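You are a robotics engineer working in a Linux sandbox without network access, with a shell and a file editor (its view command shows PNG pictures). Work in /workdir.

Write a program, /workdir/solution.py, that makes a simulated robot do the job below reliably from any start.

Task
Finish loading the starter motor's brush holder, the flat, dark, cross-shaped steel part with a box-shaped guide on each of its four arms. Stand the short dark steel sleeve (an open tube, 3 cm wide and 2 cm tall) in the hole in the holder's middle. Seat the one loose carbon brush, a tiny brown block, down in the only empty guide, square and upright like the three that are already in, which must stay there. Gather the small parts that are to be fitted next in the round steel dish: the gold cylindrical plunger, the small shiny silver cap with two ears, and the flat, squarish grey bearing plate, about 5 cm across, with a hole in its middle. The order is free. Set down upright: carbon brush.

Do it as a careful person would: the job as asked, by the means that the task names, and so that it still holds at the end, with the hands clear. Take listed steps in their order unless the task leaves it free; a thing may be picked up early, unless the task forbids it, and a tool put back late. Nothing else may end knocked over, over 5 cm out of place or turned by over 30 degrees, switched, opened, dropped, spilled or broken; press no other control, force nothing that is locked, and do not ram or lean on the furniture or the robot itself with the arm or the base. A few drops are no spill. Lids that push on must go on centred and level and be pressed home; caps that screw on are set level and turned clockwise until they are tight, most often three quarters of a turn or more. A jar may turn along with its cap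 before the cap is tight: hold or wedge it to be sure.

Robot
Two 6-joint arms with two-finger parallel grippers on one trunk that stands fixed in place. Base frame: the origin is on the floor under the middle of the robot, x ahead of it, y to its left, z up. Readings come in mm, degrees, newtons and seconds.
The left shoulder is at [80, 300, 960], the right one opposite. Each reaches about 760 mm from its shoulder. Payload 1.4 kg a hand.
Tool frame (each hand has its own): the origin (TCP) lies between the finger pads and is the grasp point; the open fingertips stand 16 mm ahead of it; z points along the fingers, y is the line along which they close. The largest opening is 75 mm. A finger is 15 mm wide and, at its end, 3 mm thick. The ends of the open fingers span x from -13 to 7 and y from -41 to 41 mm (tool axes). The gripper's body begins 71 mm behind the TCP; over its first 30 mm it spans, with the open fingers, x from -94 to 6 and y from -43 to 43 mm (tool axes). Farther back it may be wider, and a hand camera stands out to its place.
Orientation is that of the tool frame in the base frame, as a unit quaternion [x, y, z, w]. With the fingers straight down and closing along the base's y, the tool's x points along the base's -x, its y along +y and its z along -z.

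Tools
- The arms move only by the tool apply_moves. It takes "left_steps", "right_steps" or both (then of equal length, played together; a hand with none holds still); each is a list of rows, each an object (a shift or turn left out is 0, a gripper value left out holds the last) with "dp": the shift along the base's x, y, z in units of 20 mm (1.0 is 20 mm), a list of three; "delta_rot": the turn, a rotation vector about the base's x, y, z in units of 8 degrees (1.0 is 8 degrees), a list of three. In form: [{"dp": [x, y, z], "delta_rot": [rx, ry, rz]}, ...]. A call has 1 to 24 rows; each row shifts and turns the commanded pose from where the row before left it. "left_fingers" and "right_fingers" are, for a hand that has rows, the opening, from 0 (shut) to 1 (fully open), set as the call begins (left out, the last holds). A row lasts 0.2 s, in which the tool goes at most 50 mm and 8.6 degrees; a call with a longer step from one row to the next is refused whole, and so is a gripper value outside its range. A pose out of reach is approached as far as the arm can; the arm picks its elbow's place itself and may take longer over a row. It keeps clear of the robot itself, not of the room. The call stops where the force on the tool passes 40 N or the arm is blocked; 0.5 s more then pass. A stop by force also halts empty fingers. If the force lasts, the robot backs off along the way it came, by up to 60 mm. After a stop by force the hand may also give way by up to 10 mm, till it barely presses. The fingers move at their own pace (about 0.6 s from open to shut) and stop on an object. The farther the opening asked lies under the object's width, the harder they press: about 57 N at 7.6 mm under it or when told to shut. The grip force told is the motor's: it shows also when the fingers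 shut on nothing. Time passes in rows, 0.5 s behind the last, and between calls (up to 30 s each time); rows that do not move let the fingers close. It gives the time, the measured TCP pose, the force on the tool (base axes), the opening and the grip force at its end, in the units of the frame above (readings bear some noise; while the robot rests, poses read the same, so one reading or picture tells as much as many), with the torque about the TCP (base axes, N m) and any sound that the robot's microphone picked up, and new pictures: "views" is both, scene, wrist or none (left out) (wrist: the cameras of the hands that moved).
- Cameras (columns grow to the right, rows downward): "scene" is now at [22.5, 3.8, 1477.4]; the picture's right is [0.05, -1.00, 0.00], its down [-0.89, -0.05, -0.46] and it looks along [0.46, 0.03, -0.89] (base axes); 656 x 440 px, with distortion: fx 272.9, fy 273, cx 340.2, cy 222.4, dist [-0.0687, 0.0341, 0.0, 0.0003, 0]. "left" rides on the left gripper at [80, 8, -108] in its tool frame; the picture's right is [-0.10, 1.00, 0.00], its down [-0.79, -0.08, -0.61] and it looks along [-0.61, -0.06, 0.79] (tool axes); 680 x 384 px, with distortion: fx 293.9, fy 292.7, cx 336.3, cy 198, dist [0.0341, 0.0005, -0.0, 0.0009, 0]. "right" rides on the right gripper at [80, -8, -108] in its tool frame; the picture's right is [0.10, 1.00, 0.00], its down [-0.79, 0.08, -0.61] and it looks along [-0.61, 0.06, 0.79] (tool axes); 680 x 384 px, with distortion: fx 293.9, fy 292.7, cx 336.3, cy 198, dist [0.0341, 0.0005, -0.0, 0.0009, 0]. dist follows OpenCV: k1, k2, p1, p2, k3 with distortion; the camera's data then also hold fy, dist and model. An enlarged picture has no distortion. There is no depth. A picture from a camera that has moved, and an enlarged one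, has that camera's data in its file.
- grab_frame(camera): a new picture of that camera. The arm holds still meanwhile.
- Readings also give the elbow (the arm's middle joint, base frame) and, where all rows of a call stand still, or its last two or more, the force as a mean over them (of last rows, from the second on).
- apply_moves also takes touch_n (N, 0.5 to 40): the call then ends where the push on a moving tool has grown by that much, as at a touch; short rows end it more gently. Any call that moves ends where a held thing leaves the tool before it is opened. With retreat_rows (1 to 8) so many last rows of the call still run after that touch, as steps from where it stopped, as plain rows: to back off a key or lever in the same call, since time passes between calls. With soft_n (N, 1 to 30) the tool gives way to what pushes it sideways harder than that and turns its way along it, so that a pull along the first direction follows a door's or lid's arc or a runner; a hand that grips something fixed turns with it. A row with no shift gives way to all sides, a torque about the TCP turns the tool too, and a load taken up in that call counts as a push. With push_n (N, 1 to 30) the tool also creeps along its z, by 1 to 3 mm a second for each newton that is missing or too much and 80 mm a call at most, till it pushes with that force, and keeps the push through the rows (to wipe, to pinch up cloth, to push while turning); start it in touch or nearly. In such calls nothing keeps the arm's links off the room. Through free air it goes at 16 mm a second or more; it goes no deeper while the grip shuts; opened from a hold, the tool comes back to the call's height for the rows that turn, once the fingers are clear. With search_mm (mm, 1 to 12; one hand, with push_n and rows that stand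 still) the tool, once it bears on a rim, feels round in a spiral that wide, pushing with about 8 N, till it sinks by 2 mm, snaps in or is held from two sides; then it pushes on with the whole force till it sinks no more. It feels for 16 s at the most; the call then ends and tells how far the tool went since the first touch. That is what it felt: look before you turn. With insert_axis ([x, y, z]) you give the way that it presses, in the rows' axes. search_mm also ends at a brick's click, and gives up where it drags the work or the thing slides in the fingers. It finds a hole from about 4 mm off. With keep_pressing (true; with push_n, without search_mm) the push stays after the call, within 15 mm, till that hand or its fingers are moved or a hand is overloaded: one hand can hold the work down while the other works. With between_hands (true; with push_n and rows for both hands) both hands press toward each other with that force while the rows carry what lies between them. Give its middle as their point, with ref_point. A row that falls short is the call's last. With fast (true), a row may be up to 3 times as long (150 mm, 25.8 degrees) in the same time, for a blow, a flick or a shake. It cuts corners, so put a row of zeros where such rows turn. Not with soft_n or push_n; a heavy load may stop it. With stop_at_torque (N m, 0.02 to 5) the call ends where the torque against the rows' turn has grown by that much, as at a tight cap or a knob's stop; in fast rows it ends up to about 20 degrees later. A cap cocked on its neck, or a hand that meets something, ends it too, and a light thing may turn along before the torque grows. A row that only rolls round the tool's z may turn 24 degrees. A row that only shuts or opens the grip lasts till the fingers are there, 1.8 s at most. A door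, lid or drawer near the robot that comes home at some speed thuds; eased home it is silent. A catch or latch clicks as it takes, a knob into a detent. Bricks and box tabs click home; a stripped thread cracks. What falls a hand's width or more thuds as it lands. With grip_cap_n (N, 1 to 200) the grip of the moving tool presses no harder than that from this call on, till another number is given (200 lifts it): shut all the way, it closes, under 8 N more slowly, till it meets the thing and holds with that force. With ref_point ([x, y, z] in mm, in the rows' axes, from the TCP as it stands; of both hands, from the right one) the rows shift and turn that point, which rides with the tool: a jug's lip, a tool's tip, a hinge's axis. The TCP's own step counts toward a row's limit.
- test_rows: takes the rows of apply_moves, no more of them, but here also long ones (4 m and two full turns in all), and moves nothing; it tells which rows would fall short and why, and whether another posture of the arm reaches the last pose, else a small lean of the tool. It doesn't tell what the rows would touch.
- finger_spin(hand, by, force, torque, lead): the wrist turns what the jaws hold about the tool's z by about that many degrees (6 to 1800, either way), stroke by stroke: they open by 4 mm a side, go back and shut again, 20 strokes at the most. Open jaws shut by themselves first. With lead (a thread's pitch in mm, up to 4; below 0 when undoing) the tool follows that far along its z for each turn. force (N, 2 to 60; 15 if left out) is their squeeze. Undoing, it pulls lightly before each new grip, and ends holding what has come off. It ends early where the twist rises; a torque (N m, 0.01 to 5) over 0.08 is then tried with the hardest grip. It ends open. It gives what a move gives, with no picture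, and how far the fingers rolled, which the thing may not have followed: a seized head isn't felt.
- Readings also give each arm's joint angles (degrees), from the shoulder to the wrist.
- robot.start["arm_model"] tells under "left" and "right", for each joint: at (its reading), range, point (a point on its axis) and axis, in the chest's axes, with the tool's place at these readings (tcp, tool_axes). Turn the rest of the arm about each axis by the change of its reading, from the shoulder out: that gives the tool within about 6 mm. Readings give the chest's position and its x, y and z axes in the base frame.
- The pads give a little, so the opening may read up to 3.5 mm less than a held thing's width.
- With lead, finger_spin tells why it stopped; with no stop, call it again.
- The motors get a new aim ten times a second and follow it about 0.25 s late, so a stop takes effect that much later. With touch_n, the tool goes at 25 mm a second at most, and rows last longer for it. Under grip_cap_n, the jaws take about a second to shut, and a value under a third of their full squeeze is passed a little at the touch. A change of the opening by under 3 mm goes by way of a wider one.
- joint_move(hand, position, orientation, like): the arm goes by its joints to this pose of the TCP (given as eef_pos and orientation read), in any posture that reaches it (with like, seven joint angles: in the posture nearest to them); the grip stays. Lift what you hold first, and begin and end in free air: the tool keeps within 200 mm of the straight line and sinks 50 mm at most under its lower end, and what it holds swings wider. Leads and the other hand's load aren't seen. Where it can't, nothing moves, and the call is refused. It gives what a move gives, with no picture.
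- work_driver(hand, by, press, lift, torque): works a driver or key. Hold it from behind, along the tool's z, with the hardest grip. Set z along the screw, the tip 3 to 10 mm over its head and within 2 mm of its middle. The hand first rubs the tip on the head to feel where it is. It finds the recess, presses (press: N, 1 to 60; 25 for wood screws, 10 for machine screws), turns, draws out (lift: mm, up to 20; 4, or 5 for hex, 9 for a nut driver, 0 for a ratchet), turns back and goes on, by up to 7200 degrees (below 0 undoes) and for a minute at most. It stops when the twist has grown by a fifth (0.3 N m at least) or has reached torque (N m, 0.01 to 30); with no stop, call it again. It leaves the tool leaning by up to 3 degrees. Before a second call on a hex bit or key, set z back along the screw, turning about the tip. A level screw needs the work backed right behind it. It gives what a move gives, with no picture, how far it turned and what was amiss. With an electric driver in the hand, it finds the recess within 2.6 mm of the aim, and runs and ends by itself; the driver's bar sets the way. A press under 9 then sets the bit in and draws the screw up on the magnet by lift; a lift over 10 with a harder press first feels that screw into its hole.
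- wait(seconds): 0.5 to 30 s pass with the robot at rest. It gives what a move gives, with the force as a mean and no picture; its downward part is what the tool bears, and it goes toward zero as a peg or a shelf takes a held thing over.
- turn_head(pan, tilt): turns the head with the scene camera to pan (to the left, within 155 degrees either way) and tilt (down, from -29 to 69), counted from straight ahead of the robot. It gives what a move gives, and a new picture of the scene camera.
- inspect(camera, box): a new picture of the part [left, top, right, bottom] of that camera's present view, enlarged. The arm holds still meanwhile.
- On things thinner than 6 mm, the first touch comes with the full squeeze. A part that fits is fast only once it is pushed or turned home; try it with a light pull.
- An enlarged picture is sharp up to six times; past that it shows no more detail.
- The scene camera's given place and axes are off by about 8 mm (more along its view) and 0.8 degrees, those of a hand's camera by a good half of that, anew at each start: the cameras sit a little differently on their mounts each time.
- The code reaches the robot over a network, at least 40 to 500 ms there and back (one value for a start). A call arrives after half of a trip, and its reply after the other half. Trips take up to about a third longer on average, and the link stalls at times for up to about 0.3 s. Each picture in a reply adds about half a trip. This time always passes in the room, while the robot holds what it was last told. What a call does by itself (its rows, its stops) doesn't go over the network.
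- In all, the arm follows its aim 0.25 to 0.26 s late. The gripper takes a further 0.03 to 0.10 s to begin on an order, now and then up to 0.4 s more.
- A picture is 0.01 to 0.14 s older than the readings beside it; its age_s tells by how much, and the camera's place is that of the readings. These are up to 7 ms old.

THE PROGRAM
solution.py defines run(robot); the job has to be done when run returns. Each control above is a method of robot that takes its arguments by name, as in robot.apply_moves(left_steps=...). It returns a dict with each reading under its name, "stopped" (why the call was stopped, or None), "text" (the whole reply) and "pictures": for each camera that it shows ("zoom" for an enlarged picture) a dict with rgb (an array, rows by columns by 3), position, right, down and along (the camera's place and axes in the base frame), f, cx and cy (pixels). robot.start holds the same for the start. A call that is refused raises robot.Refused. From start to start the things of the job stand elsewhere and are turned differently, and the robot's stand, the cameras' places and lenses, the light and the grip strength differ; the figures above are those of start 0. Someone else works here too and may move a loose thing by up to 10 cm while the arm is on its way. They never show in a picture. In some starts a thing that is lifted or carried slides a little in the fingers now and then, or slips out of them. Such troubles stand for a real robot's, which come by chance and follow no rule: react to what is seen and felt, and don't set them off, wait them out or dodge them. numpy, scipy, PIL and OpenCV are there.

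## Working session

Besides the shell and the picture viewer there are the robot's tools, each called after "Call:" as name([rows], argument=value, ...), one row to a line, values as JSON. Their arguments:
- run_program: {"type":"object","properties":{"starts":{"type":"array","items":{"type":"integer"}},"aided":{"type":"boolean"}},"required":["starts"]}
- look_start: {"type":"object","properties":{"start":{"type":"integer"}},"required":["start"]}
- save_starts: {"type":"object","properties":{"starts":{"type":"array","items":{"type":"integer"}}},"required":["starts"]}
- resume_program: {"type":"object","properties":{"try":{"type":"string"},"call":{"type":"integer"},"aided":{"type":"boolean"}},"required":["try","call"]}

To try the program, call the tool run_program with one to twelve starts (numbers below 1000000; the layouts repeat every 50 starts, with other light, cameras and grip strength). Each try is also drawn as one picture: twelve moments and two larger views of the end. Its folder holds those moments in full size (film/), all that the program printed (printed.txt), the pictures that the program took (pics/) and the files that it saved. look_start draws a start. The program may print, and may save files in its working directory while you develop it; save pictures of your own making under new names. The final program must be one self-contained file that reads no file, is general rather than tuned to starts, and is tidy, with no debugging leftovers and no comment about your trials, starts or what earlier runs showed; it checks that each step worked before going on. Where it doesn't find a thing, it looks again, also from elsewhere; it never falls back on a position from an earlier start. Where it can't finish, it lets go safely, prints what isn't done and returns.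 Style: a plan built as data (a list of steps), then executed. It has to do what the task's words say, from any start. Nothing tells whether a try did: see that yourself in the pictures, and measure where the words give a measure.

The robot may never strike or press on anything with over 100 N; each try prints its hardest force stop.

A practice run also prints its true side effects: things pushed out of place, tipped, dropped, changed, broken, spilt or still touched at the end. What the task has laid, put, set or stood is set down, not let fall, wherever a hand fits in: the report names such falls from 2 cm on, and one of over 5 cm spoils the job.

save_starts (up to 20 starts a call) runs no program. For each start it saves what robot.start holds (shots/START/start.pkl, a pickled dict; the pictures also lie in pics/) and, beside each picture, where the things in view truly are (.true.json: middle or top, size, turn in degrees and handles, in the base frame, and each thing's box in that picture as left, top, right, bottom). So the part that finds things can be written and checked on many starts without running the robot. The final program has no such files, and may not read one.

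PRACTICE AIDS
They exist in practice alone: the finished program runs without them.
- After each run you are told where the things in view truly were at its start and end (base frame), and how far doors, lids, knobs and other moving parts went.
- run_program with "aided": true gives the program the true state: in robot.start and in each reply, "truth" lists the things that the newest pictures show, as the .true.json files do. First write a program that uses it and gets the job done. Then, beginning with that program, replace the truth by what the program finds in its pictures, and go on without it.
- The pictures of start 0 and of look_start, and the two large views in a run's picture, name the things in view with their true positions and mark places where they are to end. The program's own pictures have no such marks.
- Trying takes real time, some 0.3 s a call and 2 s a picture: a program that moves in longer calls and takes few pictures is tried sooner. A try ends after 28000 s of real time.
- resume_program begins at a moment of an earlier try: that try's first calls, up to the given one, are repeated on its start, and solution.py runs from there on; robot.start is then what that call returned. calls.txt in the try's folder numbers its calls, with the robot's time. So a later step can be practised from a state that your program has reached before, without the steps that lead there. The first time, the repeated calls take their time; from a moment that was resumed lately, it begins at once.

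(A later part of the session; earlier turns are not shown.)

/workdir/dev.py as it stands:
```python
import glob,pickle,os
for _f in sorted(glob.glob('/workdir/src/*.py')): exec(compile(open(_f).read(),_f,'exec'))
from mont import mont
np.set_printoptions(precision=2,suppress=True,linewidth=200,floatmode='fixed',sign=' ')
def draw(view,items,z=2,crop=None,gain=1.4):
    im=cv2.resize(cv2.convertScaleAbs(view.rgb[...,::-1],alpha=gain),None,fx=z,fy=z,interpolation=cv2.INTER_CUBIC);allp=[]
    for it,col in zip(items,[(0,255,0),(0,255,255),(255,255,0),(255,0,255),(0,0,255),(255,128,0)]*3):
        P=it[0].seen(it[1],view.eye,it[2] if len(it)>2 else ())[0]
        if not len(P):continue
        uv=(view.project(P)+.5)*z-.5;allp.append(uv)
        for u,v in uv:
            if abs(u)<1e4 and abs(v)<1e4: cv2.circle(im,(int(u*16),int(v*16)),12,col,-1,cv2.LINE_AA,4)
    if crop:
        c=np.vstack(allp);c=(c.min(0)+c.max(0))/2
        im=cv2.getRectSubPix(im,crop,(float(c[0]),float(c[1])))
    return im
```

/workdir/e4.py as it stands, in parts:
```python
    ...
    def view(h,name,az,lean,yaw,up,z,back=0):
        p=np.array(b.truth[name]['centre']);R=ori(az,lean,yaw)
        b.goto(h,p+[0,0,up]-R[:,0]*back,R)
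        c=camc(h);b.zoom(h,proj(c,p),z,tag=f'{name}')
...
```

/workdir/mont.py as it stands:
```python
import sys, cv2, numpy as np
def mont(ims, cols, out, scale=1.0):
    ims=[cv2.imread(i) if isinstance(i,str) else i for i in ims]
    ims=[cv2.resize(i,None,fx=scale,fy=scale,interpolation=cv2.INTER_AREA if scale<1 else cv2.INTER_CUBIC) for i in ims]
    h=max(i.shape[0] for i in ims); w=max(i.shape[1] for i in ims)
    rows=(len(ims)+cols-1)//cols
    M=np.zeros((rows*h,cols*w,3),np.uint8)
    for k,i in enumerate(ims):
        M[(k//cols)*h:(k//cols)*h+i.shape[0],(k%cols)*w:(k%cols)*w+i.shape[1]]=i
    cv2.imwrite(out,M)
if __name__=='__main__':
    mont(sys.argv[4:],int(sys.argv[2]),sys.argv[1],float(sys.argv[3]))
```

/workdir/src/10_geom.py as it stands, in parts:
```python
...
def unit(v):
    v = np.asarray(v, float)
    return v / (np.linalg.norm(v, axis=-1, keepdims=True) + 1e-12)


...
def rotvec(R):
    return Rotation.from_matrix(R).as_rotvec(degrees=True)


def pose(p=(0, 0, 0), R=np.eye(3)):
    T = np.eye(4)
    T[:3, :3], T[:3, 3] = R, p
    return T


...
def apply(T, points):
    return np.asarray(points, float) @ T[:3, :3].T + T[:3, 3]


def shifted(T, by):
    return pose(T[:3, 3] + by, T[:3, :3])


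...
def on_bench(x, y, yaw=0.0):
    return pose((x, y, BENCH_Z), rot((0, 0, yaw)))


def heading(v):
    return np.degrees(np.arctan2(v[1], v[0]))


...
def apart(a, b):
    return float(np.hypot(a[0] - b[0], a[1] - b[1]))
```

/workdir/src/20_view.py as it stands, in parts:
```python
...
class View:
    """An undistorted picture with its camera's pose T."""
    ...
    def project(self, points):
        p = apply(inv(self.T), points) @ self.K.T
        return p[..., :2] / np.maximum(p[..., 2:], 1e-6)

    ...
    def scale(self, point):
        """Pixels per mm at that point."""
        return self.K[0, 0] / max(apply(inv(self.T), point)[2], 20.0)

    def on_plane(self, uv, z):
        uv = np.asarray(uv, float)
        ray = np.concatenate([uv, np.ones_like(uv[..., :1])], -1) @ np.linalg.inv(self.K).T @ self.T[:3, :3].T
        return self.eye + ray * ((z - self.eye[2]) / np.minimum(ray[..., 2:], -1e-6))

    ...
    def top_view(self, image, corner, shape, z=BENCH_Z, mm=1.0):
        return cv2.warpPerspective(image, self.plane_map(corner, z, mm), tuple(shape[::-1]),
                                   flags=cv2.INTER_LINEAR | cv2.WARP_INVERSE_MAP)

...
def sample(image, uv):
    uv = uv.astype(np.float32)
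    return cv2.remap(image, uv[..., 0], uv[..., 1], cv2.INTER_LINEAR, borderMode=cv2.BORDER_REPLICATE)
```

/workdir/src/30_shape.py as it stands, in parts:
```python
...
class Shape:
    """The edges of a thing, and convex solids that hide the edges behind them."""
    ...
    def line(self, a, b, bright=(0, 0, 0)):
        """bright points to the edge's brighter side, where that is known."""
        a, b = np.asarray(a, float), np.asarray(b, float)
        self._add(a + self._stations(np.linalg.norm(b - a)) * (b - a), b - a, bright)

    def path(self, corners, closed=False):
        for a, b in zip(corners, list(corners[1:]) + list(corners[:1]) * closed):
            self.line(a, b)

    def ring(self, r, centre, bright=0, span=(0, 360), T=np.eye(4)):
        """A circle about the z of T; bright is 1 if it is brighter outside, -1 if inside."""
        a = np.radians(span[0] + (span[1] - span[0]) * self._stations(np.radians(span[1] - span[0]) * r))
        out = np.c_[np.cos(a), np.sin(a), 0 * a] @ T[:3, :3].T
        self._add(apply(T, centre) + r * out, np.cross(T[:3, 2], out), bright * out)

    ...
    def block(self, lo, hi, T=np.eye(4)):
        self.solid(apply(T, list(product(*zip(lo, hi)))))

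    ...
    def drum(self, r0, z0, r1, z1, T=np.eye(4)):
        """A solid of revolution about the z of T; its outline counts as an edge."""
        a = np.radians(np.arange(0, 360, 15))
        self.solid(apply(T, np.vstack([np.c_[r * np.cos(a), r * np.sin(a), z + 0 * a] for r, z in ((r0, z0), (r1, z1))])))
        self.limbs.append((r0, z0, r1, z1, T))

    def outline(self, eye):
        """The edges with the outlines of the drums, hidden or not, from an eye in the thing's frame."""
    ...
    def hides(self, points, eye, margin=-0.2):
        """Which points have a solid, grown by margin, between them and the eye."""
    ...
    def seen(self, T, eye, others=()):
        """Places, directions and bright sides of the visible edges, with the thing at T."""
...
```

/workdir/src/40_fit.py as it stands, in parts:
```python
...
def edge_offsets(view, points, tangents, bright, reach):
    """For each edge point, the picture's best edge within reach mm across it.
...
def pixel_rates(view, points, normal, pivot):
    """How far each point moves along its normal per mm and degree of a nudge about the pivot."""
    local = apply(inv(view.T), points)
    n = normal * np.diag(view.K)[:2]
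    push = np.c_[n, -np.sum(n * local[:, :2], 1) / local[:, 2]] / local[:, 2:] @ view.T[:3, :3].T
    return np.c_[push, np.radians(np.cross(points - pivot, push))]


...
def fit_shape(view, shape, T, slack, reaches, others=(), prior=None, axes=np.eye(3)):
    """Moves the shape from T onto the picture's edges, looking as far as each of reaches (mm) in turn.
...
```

```bash
cd /workdir; cat > t5.py <<'E'
from dev import *
DS=pickle.load(open('ds.pkl','rb'))
def top(d,z,half,px=760,off=(0,0)):
    v=View(d['pic']);v.T=d['E']@v.told;t=d['truth'];O=on_bench(t['centre'][0]+off[0],t['centre'][1]+off[1],t['yaw'])
    s=px/2/half;g=(np.arange(px)-px/2)/s
    X,Y=np.meshgrid(g,-g);P=apply(O,np.dstack([X,Y,0*X+z]))
    im=cv2.convertScaleAbs(sample(v.rgb,v.project(P))[...,::-1],alpha=1.4).copy()
    st=5 if half>15 else 2
    for a in range(-int(half)//st*st,int(half)+1,st):
        for b in range(-int(half)//st*st,int(half)+1,st):
            cv2.circle(im,(int(px/2+a*s),int(px/2-b*s)),2 if (a%10 or b%10) else 3,(0,255,0) if (a or b) else (0,0,255),-1)
    return im
g=lambda n,i:[d for d in DS if d['tag']==n][i]
mont([top(g('bearing plate',0),1.5,35,600),top(g('shaft cap',2),1.2,30,600),top(g('solenoid plunger',4),9.3,45,600)],3,'v/m1.png')
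E
python3 t5.py
```

```text
(no output)
```

View /workdir/v/m1.png

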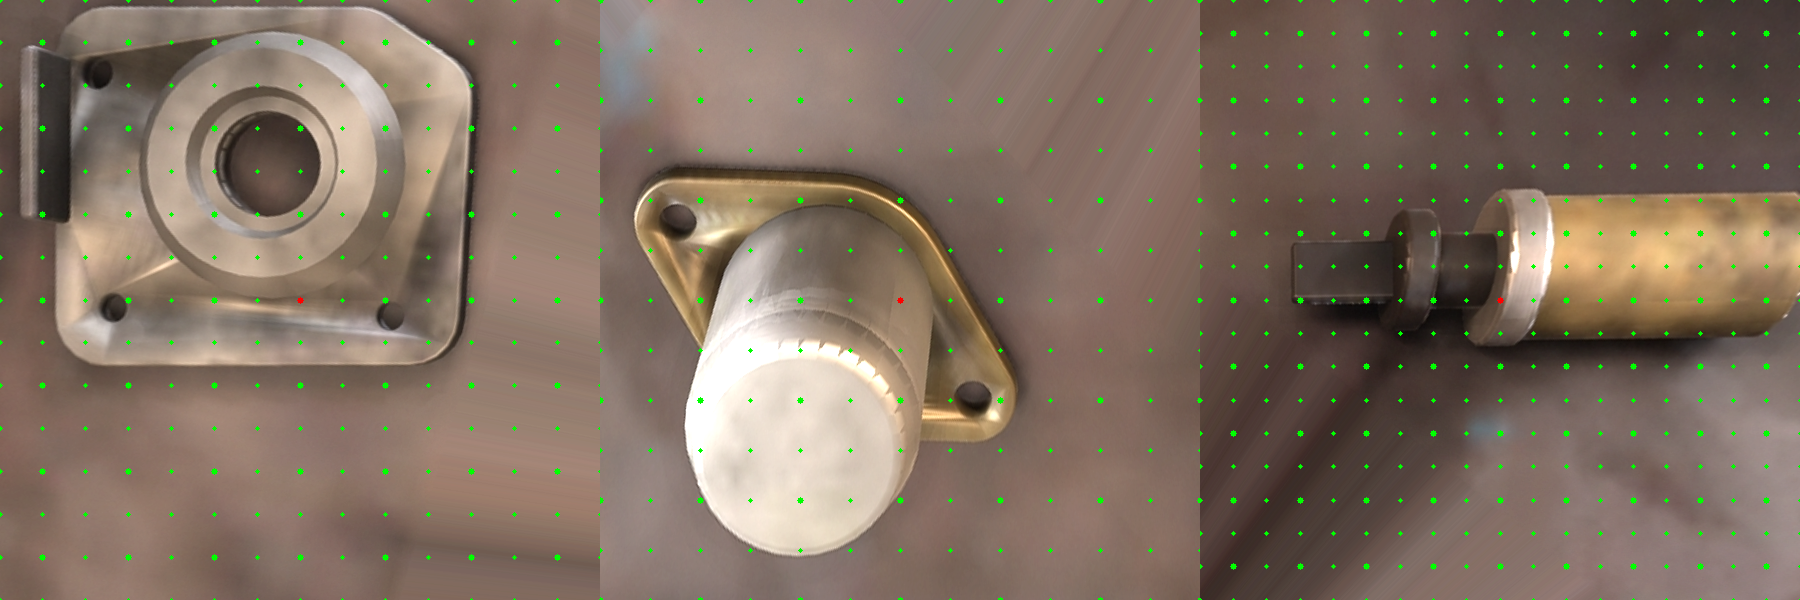

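```bash
cd /workdir; cat > src/42_search.py <<'E'

def edge_field(view, corner, shape, z, mm):
    """The picture's sharp edges seen from above, as vectors of twice their angle, mm per pixel."""
    middle = [*(np.asarray(corner) + np.asarray(shape) * mm / 2), z]
    fine = int(np.clip(round(view.scale(middle) * mm), 1, 6))
    start, size = np.asarray(corner) - mm * (fine - 1) / (2 * fine), np.asarray(shape) * fine
    top = cv2.GaussianBlur(view.top_view(view.log, start, size, z, mm / fine), (0, 0), 0.7)
    top -= cv2.GaussianBlur(top, (0, 0), 2.5)
    known = cv2.erode(view.top_view(np.ones(view.size[::-1], np.uint8), start, size, z, mm / fine), np.ones((13, 13)))
    dy, dx = (cv2.Scharr(top, cv2.CV_32F, *d) / 32 for d in ((1, 0), (0, 1)))
    power = (dx * dx + dy * dy).mean(2)
    field = np.dstack([(dx * dx - dy * dy).mean(2), 2 * (dx * dy).mean(2)]) * (known / (power + EDGE_SLOPE ** 2))[..., None]
    return cv2.GaussianBlur(cv2.resize(field, tuple(shape[::-1]), interpolation=cv2.INTER_AREA) * fine, (0, 0), 1.0)


def stencil(view, shape, T, z, mm, half, others):
    """What edge_field would show of the shape at T, and the area that it covers."""
    points, tangents, _ = shape.seen(T, view.eye, others)
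    flat, ahead = (view.on_plane(view.project(p), z)[:, :2] for p in (points, points + 0.1 * tangents))
    middle = view.on_plane(view.project([*T[:2, 3], z]), z)[:2]
    cells = np.clip(np.round((flat - middle) / mm).astype(int) + half, 0, 2 * half)
    d = (ahead - flat) * 10
    length = np.linalg.norm(d, axis=1)[:, None] + 1e-6
    field, area = np.zeros((2 * half + 1,) * 2 + (2,), np.float32), np.zeros((2 * half + 1,) * 2, np.float32)
    np.add.at(field, tuple(cells.T), np.c_[d[:, 1] ** 2 - d[:, 0] ** 2, -2 * d[:, 0] * d[:, 1]] / length)
    field = cv2.GaussianBlur(field, (0, 0), 1.0)
    size = np.linalg.norm(field, axis=2, keepdims=True)
    field /= np.sqrt(size + 0.3 * size.max() + 1e-6)
    if len(cells):
        cv2.fillConvexPoly(area, cv2.convexHull(cells[:, ::-1].astype(np.int32)), 1.0)
    return field / (np.linalg.norm(field) + 1e-6), cv2.dilate(area, np.ones((7, 7)))


def sweep(view, shape, rests, centre, reach, mm, others=()):
    """Tries the shape in each of its resting poses everywhere within reach of centre; the best places first."""
    middle = apply(rests[0], shape.points).mean(0)
    z, span = BENCH_Z + middle[2], round(reach / mm)
    slant = apart(view.eye, centre) / max(view.eye[2] - z, 40.0)
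    half = int(max(np.max(np.hypot(p[:, 0], p[:, 1]) + slant * np.abs(p[:, 2] - middle[2]) * 1.2)
                   for p in (apply(rest, shape.points) for rest in rests)) / mm) + 5
    corner = np.asarray(centre[:2], float) - (span + half) * mm
    field = edge_field(view, corner, (2 * (span + half) + 1,) * 2, z, mm)
    energy = (field ** 2).sum(2)
    if energy.max() < 0.02:
        return []
    found = []
    for rest in rests:
        T = on_bench(*centre[:2]) @ rest
        pattern, area = stencil(view, shape, T, z, mm, half, others)
        around = np.maximum(cv2.matchTemplate(energy, area, cv2.TM_CCORR), 0) + 0.01 * area.sum()
        match = cv2.matchTemplate(field, pattern, cv2.TM_CCORR) / np.sqrt(around + 1e-6)
        _, best, _, (j, i) = cv2.minMaxLoc(match)
        found.append((best, shifted(T, ((i - span) * mm, (j - span) * mm, 0))))
    return sorted(found, key=lambda item: -item[0])

E
cat > shp.py <<'E'
def rounded(corners, radii):
    """A convex outline with its corners rounded, as straight pieces and arcs."""
    out=[]
    for k,(c,r) in enumerate(zip(corners,radii)):
        c=np.asarray(c,float);a,b=unit(np.subtract(corners[k-1],c)),unit(np.subtract(corners[(k+1)%len(corners)],c))
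        half=np.arccos(a@b)/2;m=c+unit(a+b)*r/np.sin(half)
        s,e=c+a*r/np.tan(half)-m,c+b*r/np.tan(half)-m
        out+=[m+r*unit(s*(1-t)+e*t) for t in np.linspace(0,1,5)]
    return np.array(out)
def holder(x0=15.5,x1=35.5,x2=37,w0=7,w1=8.5,h=13,fl=3,ro=33,rb=16.5,rv=25,rr=2.1,hr=4,zo=2,sp=1.2):
    s=Shape(sp)
    for k in range(4):
        T=pose(R=rot((0,0,90*k)));A=lambda *p:apply(T,p);V=lambda *v:T[:3,:3]@v
        s.block((x1,-w1,0),(x2,w1,h),T)
        s.line(A(x2,-w1,h),A(x2,w1,h),V(-1,0,0));s.line(A(x1,-w0,h),A(x1,w0,h),V(1,0,0));s.line(A(x2,-w1,fl),A(x2,w1,fl))
        for g in(-1,1):
            s.block((x0,g*w0,0),(x2,g*w1,h),T)
            s.line(A(x0,g*w1,h),A(x2,g*w1,h),V(0,-g,0));s.line(A(x0,g*w0,h),A(x1,g*w0,h),V(0,g,0))
            s.line(A(x2,g*w1,fl),A(x2,g*w1,h));s.line(A(x0,g*w1,fl),A(x0,g*w1,h));s.line(A(x0,g*w1,fl),A(x2,g*w1,fl))
        s.ring(rr,(rv*.7071,rv*.7071,hr),-1,T=T)
        s.ring(rb,(0,0,fl),span=(32,58),T=T)
        s.ring(ro,(0,0,zo),span=(17,73),T=T)
    return s
def brush(a=5.5,b=6,h=9.5,sp=.6):
    s=Shape(sp);s.box((-a,-b,0),(a,b,h));return s
def sleeve(r=15,ri=12.5,h=18,z0=0,sp=1.2):
    s=Shape(sp);s.drum(r,0,r,h);s.ring(r,(0,0,z0));s.ring(r,(0,0,h));s.ring(ri,(0,0,h),1);return s
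def cap(e=17.2,rh=1.9,re=4.5,rm=12.7,t=1.2,r0=11,r1=10.6,z1=11.5,r2=9.3,h=13,sp=1.):
    s=Shape(sp);s.drum(r0,t,r1,z1);s.ring(r0,(0,0,t));s.ring(r1,(0,0,z1),-1);s.drum(r1,z1,r2,h);s.ring(r2,(0,0,h))
    a=np.degrees(np.arccos((rm-re)/e));n=np.array([np.cos(np.radians(a)),np.sin(np.radians(a))])
    for k in(0,180):
        T=pose(R=rot((0,0,k)));s.ring(rh,(e,0,t),1,T=T);s.ring(re,(e,0,t),span=(-a,a),T=T);s.ring(rm,(0,0,t),span=(a,180-a),T=T)
        for g in(-1,1):s.line(apply(T,(rm*n[0],g*rm*n[1],t)),apply(T,(e+re*n[0],g*re*n[1],t)))
    return s
def plate(a=24.2,b=20.9,t=1.5,rc=6,c1=11.5,c2=13.5,bx=1.2,by=2.5,r0=15.4,r1=13.3,z1=4.5,r2=8.9,r3=7.1,z3=3,r4=6.1,h1x=-19.3,h1y=13.2,h2x=-17.5,h2y=-14.1,h3x=14.9,h3y=-15.1,rh=1.7,t0=-24.5,t1=-22.9,ta=-4.1,tb=15.3,h=9,sp=1.3):
    s=Shape(sp);o=rounded([(-a,-b),(a,-b),(a,c2),(c1,b),(-a,b)],[rc,rc,rc,rc,rc]);s.path(np.c_[o,0*o[:,0]+t],True)
    s.drum(r0,t,r1,z1,pose((bx,by,0)));s.limbs=[];s.ring(r0,(bx,by,t));s.ring(r1,(bx,by,z1));s.ring(r2,(bx,by,z1));s.ring(r4,(bx,by,z3),1)
    s.solids=[]
    for p in((h1x,h1y),(h2x,h2y),(h3x,h3y)):s.ring(rh,(*p,t),1)
    s.box((t0,ta,t),(t1,tb,h));return s
def plunger(x0=36,x1=3,x2=-2,x3=-12,x4=-16,x5=-36,rg=8.5,rc=9.5,rn=4.5,rd=7.5,w=4.5,t=1.2,sp=1.3):
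    s=Shape(sp);T=pose((0,0,9.3),rot((0,90,0)))
    for r,a,b in((rg,x1,x0),(rc,x2,x1),(rn,x3,x2),(rd,x4,x3)):
        s.drum(r,a,r,b,T);s.ring(r,(0,0,a),T=T);s.ring(r,(0,0,b),T=T)
    s.box((x5,-w,9.3-t),(x4,w,9.3+t));return s
def dish(r=74,h=42,rf=53,zf=10,sp=4):
    s=Shape(sp);s.ring(r,(0,0,h));s.ring(rf,(0,0,zf));return s
FN={'brush holder':(holder,90,1.2),'worn carbon brush':(brush,180,.5),'keeper sleeve':(sleeve,0,.8),'shaft cap':(cap,180,.8),'bearing plate':(plate,360,1.),'solenoid plunger':(plunger,360,1.2),'steel parts dish':(dish,0,2.)}
E
cat > cal.py <<'E'
from dev import *
import sys,inspect,json
exec(open('shp.py').read())
DS=pickle.load(open('ds.pkl','rb'))
name=sys.argv[1];fn,per,mm=FN[name];fixed=sys.argv[2].split(',')
P={k:float(v.default) for k,v in inspect.signature(fn).parameters.items()};free=[k for k in P if k not in fixed+['sp']]
V=[]
for d in DS:
    if d['tag']!=name or not d['ok']:continue
    v=View(d['pic']);v.T=d['E']@v.told;t=d['truth'];s=fn(**P)
    y0=t['yaw']-(31 if 'cap' in name else 0)
    c=sweep(v,s,[pose(R=rot((0,0,y0+a))) for a in(-6,-3,0,3,6)],t['centre'],24,mm)
    if not c:continue
    fs=[fit_shape(v,s,T,(5,5,2,1.5,1.5,5),[1.5*mm,1.5*mm,mm,mm,.6*mm,.4*mm]) for _,T in c[:3]];f=max(fs,key=lambda f:f.score)
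    V.append([v,f.T,d,c[0][0],f.score])
for it,reach in enumerate([1.5,1.5,1.2,1,1,.8,.6,.6,.5,.4,.4,.4]):
    reach*=max(mm,.7);s=fn(**P);ds=[]
    for k in free:
        for e in(1e-3,-1e-3):
            s2=fn(**{**P,k:P[k]+e})
            if len(s2.points)==len(s.points):break
        ds.append((s2,e))
    Hs=np.eye(len(free))*.3;g=np.zeros(len(free))
    for o in V:
        v,T=o[:2];d=o[2]
        pr=on_bench(*T[:2,3],heading(T[:3,0]))
        f=fit_shape(v,s,T,(5,5,2.5,1,1,5),[reach],prior=pr);o[1]=T=f.T;o[4]=f.score
        eye=apply(inv(T),v.eye);p,t,b=s.outline(eye);vis=~s.hides(p,eye)
        W=apply(T,p[vis]);keep,n,off,q=edge_offsets(v,W,t[vis]@T[:3,:3].T,b[vis]@T[:3,:3].T,reach)
        A=pixel_rates(v,W[keep],n,T[:3,3]);sc=v.scale(T[:3,3])
        Bm=[]
        for s2,e in ds:
            p2=s2.outline(eye)[0]
            Bm.append(np.sum(((p2-p)/e)[vis][keep]@T[:3,:3].T*A[:,:3],1) if len(p2)==len(p) else 0*off)
        Bm=np.array(Bm).T;w=q/(1+(off/(.4*reach*sc))**2)**2/(.5*sc)**2
        AA=A.T*w@A+np.diag(np.array([5,5,2.5,1,1,5.])**-2);BA=Bm.T*w@A
        Hs+=Bm.T*w@Bm-BA@np.linalg.solve(AA,BA.T);g+=Bm.T*w@off
    for k,x in zip(free,np.linalg.solve(Hs,g)):P[k]+=x
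print(', '.join(f'{k}={P[k]:.2f}' for k in P))
for v,T,d,c,sc in V: print(d['run'][4:],f'ncc {c:.2f} score {sc:.2f}',T[:3,3]-[*d['truth']['centre'][:2],800],rotvec(T[:3,:3]@rot((0,0,-d['truth']['yaw']))))
s=fn(**P);idx=np.linspace(0,len(V)-1,3).astype(int)
mont([draw(V[i][0],[(s,V[i][1])],2,(660,660) if 'brush'!=name[-5:] else (460,460)) for i in idx],3,f'v/c_{name.split()[-1]}.png')
E
python3 cal.py 'brush holder' x2; python3 cal.py 'worn carbon brush' b
```

```text
x0=15.43, x1=35.00, x2=37.00, w0=6.95, w1=8.40, h=173.14, fl=163.94, ro=32.45, rb=16.35, rv=25.16, rr=2.03, hr=164.49, zo=162.72, sp=1.20
start0 ncc 0.77 score 0.00 [ 3.92 -6.58 -0.87] [-0.07  0.28 -0.17]
start0 ncc 0.74 score 0.00 [ 4.50 -6.31  0.08] [-0.09 -0.03 -0.23]
start0 ncc 0.76 score 0.00 [ 3.40 -4.42 -0.69] [-0.11  0.00 -0.39]
start0 ncc 0.70 score 0.00 [ 4.35 -6.94 -0.50] [ 0.05 -0.04 -0.15]
start0 ncc 0.68 score 0.00 [ 4.60 -5.54 -0.12] [ 0.23 -0.39 -0.12]
start0 ncc 0.77 score 0.00 [ 3.43 -8.02 -1.84] [ 0.13  0.28 -0.21]
start5 ncc 0.67 score 0.00 [-4.24  7.97 -1.13] [-0.10  0.24 -0.86]
start5 ncc 0.50 score 0.00 [-3.05 23.02  1.42] [ 0.02 -0.04 -4.12]
start5 ncc 0.71 score 0.00 [-4.58  6.23 -2.01] [ 0.21  0.02 -0.59]
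start18 ncc 0.74 score 0.00 [ 8.36 -6.41 -0.48] [ 0.06  0.07  0.85]
start18 ncc 0.77 score 0.00 [ 7.86 -7.45  2.53] [ 0.09 -0.06  0.04]
start18 ncc 0.76 score 0.00 [ 8.43 -5.92  0.42] [ 0.36  0.15  0.77]
start28 ncc 0.77 score 0.00 [  2.73  14.13   2.73] [-0.06  0.19 -0.07]
start28 ncc 0.80 score 0.00 [  4.27  13.91   2.25] [-0.17 -0.25 -0.14]
start28 ncc 0.77 score 0.00 [  3.65  14.62   0.37] [ 0.00  0.57 -0.15]
a=5.33, b=6.00, h=8.49, sp=0.60
start0 ncc 0.62 score 0.47 [ 4.85 -1.84 -0.43] [ 0.11 -0.09  1.75]
start0 ncc 0.52 score 0.47 [ 3.96 -1.96 -0.72] [ 0.06 -0.01  2.50]
start0 ncc 0.58 score 0.47 [ 3.43 -1.88  0.06] [ 0.08 -0.09 -5.87]
start5 ncc 0.56 score 0.43 [-8.20 14.65  0.02] [ 0.11 -0.10 -0.18]
start5 ncc 0.40 score 0.30 [-14.56  -2.47  -0.18] [-0.13  0.00  3.47]
start5 ncc 0.54 score 0.49 [-7.46 13.55  0.25] [ 0.45 -0.01  0.96]
start18 ncc 0.53 score 0.47 [11.61 -8.08 -1.23] [ 0.06  0.03  6.95]
start18 ncc 0.59 score 0.55 [11.34 -8.40 -0.59] [ 0.32  0.31  1.90]
start28 ncc 0.50 score 0.46 [-0.92 11.77  0.17] [-0.11  0.44  1.70]
start28 ncc 0.74 score 0.65 [ 0.06 10.60 -0.47] [ 0.34  0.41  0.63]
```

View /workdir/v/c_holder.png

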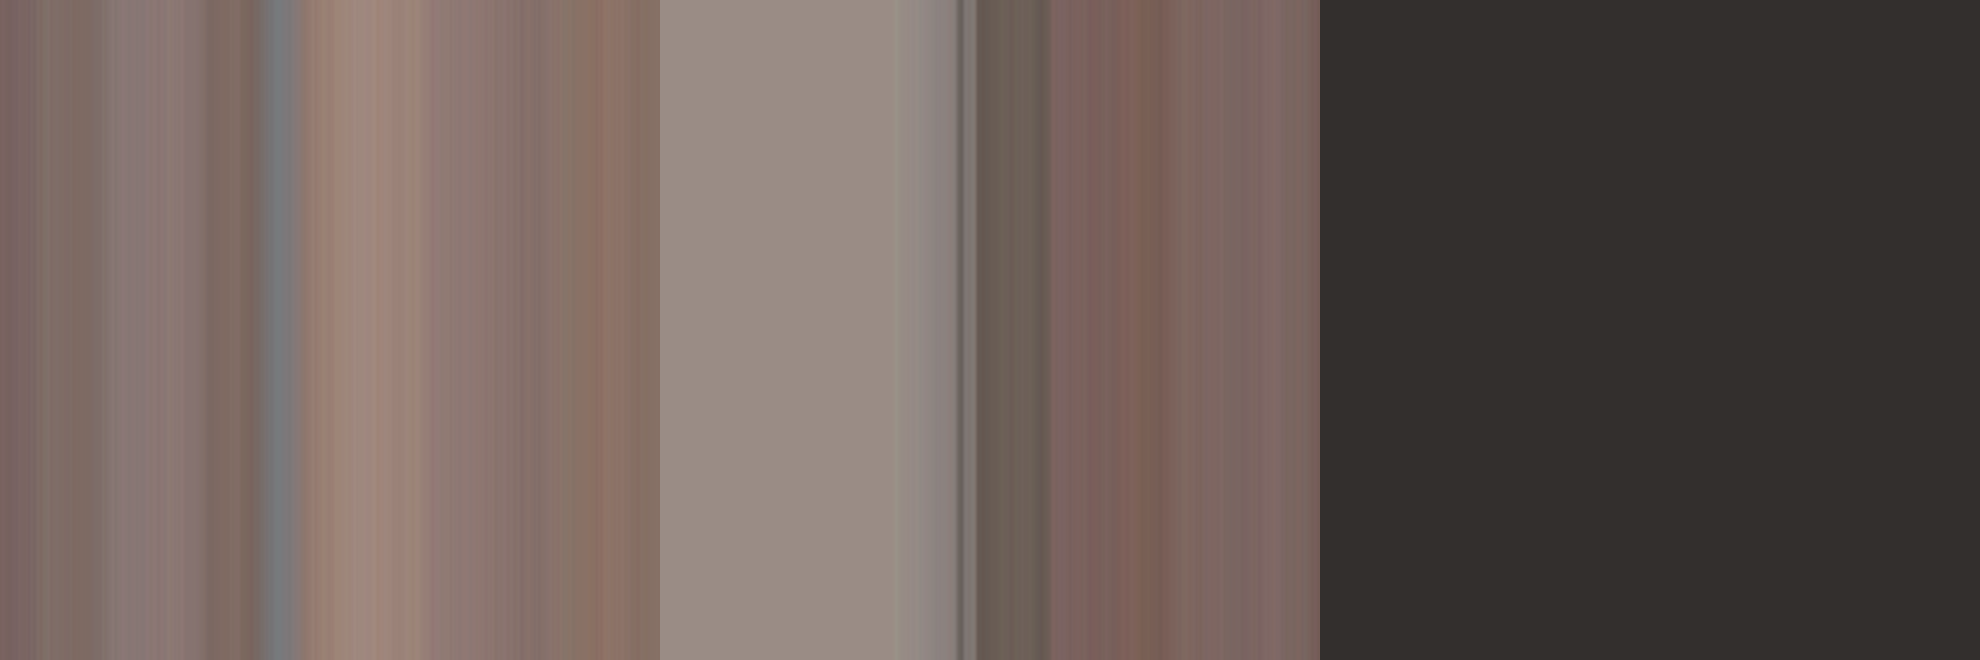

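View /workdir/v/c_brush.png

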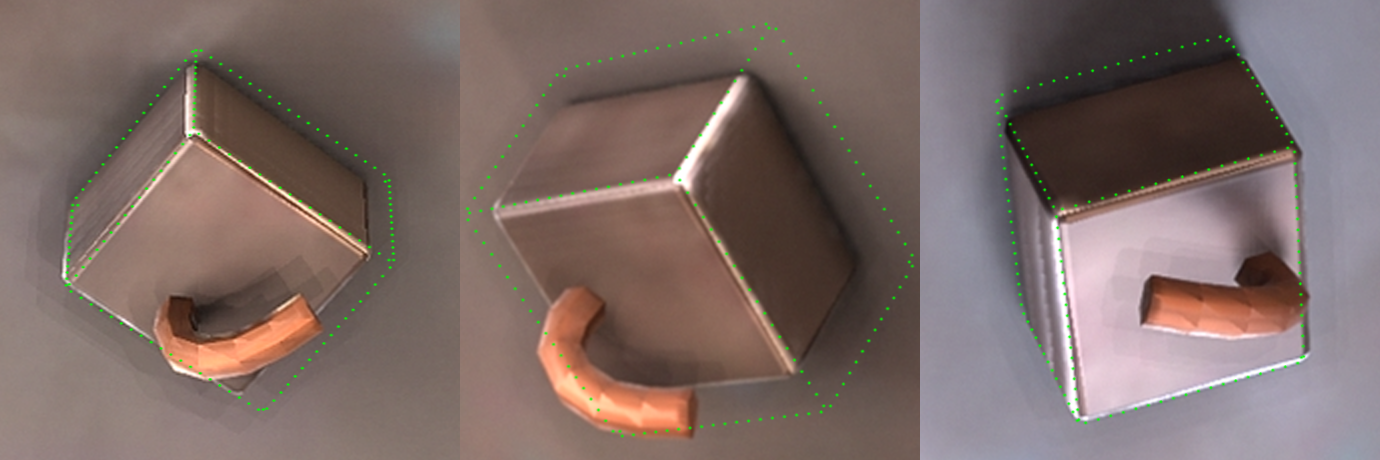

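```bash
cd /workdir; python3 - <<'E'
s=open('cal.py').read()
s=s.replace("g+=Bm.T*w@off","g+=Bm.T*w@off-BA@np.linalg.solve(AA,A.T*w@off+np.array([5,5,2.5,1,1,5.])**-2*gap(pr,T))")
s=s.replace("print(', '.join(f'{k}={P[k]:.2f}' for k in P))","print(', '.join(f'{k}={P[k]:.2f}' for k in P));print('scores',np.array([o[4] for o in V]),'z',np.array([o[1][2,3]-800 for o in V]))")
s=s.replace("for v,T,d,c,sc in V: print","for v,T,d,c,sc in V*('-v' in sys.argv): print")
open('cal.py','w').write(s)
E
sed -i 's/def brush(a=5.5,b=6,h=9.5/def brush(a=5,b=5.4,h=8.3/' shp.py
python3 cal.py 'brush holder' x2,h; python3 cal.py 'worn carbon brush' none -v;  python3 cal.py 'keeper sleeve' r,z0; python3 cal.py 'shaft cap' h;python3 cal.py 'bearing plate' h,a;python3 cal.py 'solenoid plunger' x0,x5; python3 cal.py 'steel parts dish' h -v
python3 mont.py v/m1.png 1 0.85 v/c_holder.png v/c_brush.png v/c_plate.png;python3 mont.py v/m2.png 1 0.7 v/c_sleeve.png v/c_cap.png v/c_plunger.png
```

```text
x0=15.70, x1=35.44, x2=37.00, w0=7.02, w1=8.57, h=13.00, fl=3.52, ro=32.97, rb=16.61, rv=25.59, rr=2.14, hr=4.42, zo=2.49, sp=1.20
scores [ 0.79  0.80  0.82  0.77  0.78  0.72  0.75  0.32  0.73  0.70  0.74  0.68  0.81  0.80  0.78] z [-3.59 -2.16 -2.84 -3.25 -2.08 -4.21 -3.72  4.32 -4.48  1.57  2.57  0.71  1.74  1.06  3.33]
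a=5.42, b=5.49, h=7.15, sp=0.60
scores [ 0.70  0.77  0.72  0.70  0.35  0.68  0.65  0.65  0.77  0.64] z [-1.07 -0.25 -2.09 -1.20  0.14  1.26  1.62  0.46  1.07  0.49]
start0 ncc 0.74 score 0.70 [ 5.48 -2.47 -1.07] [ 0.30  0.14  0.47]
start0 ncc 0.71 score 0.77 [ 4.84 -2.35 -0.25] [ 0.26 -0.06  2.61]
start0 ncc 0.70 score 0.72 [ 5.68 -4.05 -2.09] [-0.06 -0.17  2.82]
start5 ncc 0.66 score 0.70 [-5.05 14.07 -1.20] [-0.10 -0.35 -0.95]
start5 ncc 0.49 score 0.35 [-13.49  -2.28   0.14] [-0.11  0.06  3.59]
start5 ncc 0.67 score 0.68 [-7.51 14.14  1.26] [ 0.27  0.18 -0.71]
start18 ncc 0.62 score 0.65 [10.07 -9.47  1.62] [ 0.01  0.07  1.92]
start18 ncc 0.70 score 0.65 [12.02 -8.77  0.46] [ 0.12 -0.45  1.69]
start28 ncc 0.62 score 0.77 [  0.05  11.57   1.07] [ 0.35  0.25  2.27]
start28 ncc 0.77 score 0.64 [  0.22  10.62   0.49] [-0.18 -0.20  2.48]
r=15.00, ri=12.08, h=17.24, z0=0.00, sp=1.20
scores [ 0.77  0.70  0.66  0.68  0.67  0.47  0.73] z [ 0.35 -0.27 -0.46  4.53  3.18  0.71  3.56]
e=17.32, rh=1.76, re=4.43, rm=12.88, t=1.38, r0=10.82, r1=10.76, z1=11.50, r2=9.28, h=13.00, sp=1.00
scores [ 0.74  0.70  0.71  0.70  0.67  0.68  0.61  0.84  0.71] z [-1.28 -4.84 -0.78 -0.26 -1.59  3.49  3.97 -1.02  4.12]
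a=24.20, b=21.23, t=2.85, rc=5.77, c1=13.31, c2=14.11, bx=1.49, by=2.48, r0=15.70, r1=13.35, z1=5.48, r2=8.87, r3=7.10, z3=4.10, r4=6.16, h1x=-19.12, h1y=13.38, h2x=-17.39, h2y=-14.37, h3x=15.37, h3y=-15.38, rh=1.58, t0=-24.23, t1=-22.41, ta=-4.14, tb=14.96, h=9.00, sp=1.30
scores [ 0.80  0.72  0.78  0.82  0.76  0.74  0.78  0.71  0.67  0.70  0.66  0.68  0.79] z [-3.59 -0.68 -1.87 -1.50 -1.07 -1.42 -1.43  0.08  0.15  0.64  4.83  4.33  6.27]
x0=36.00, x1=3.12, x2=-2.73, x3=-11.72, x4=-16.39, x5=-36.00, rg=9.36, rc=9.96, rn=4.93, rd=7.75, w=4.08, t=0.91, sp=1.30
scores [ 0.57  0.54  0.51  0.55  0.55  0.54  0.45  0.53] z [-1.82 -0.76 -0.50 -1.41  1.68 -1.74  0.98  2.32]
r=72.17, h=42.00, rf=52.30, zf=11.50, sp=4.00
scores [ 0.57  0.49] z [-0.12 -0.03]
start0 ncc 0.43 score 0.57 [  2.83 -10.42  -0.12] [ 0.18  0.09  3.01]
start5 ncc 0.36 score 0.49 [-9.96  9.64 -0.03] [-0.03  0.05 -6.00]
```

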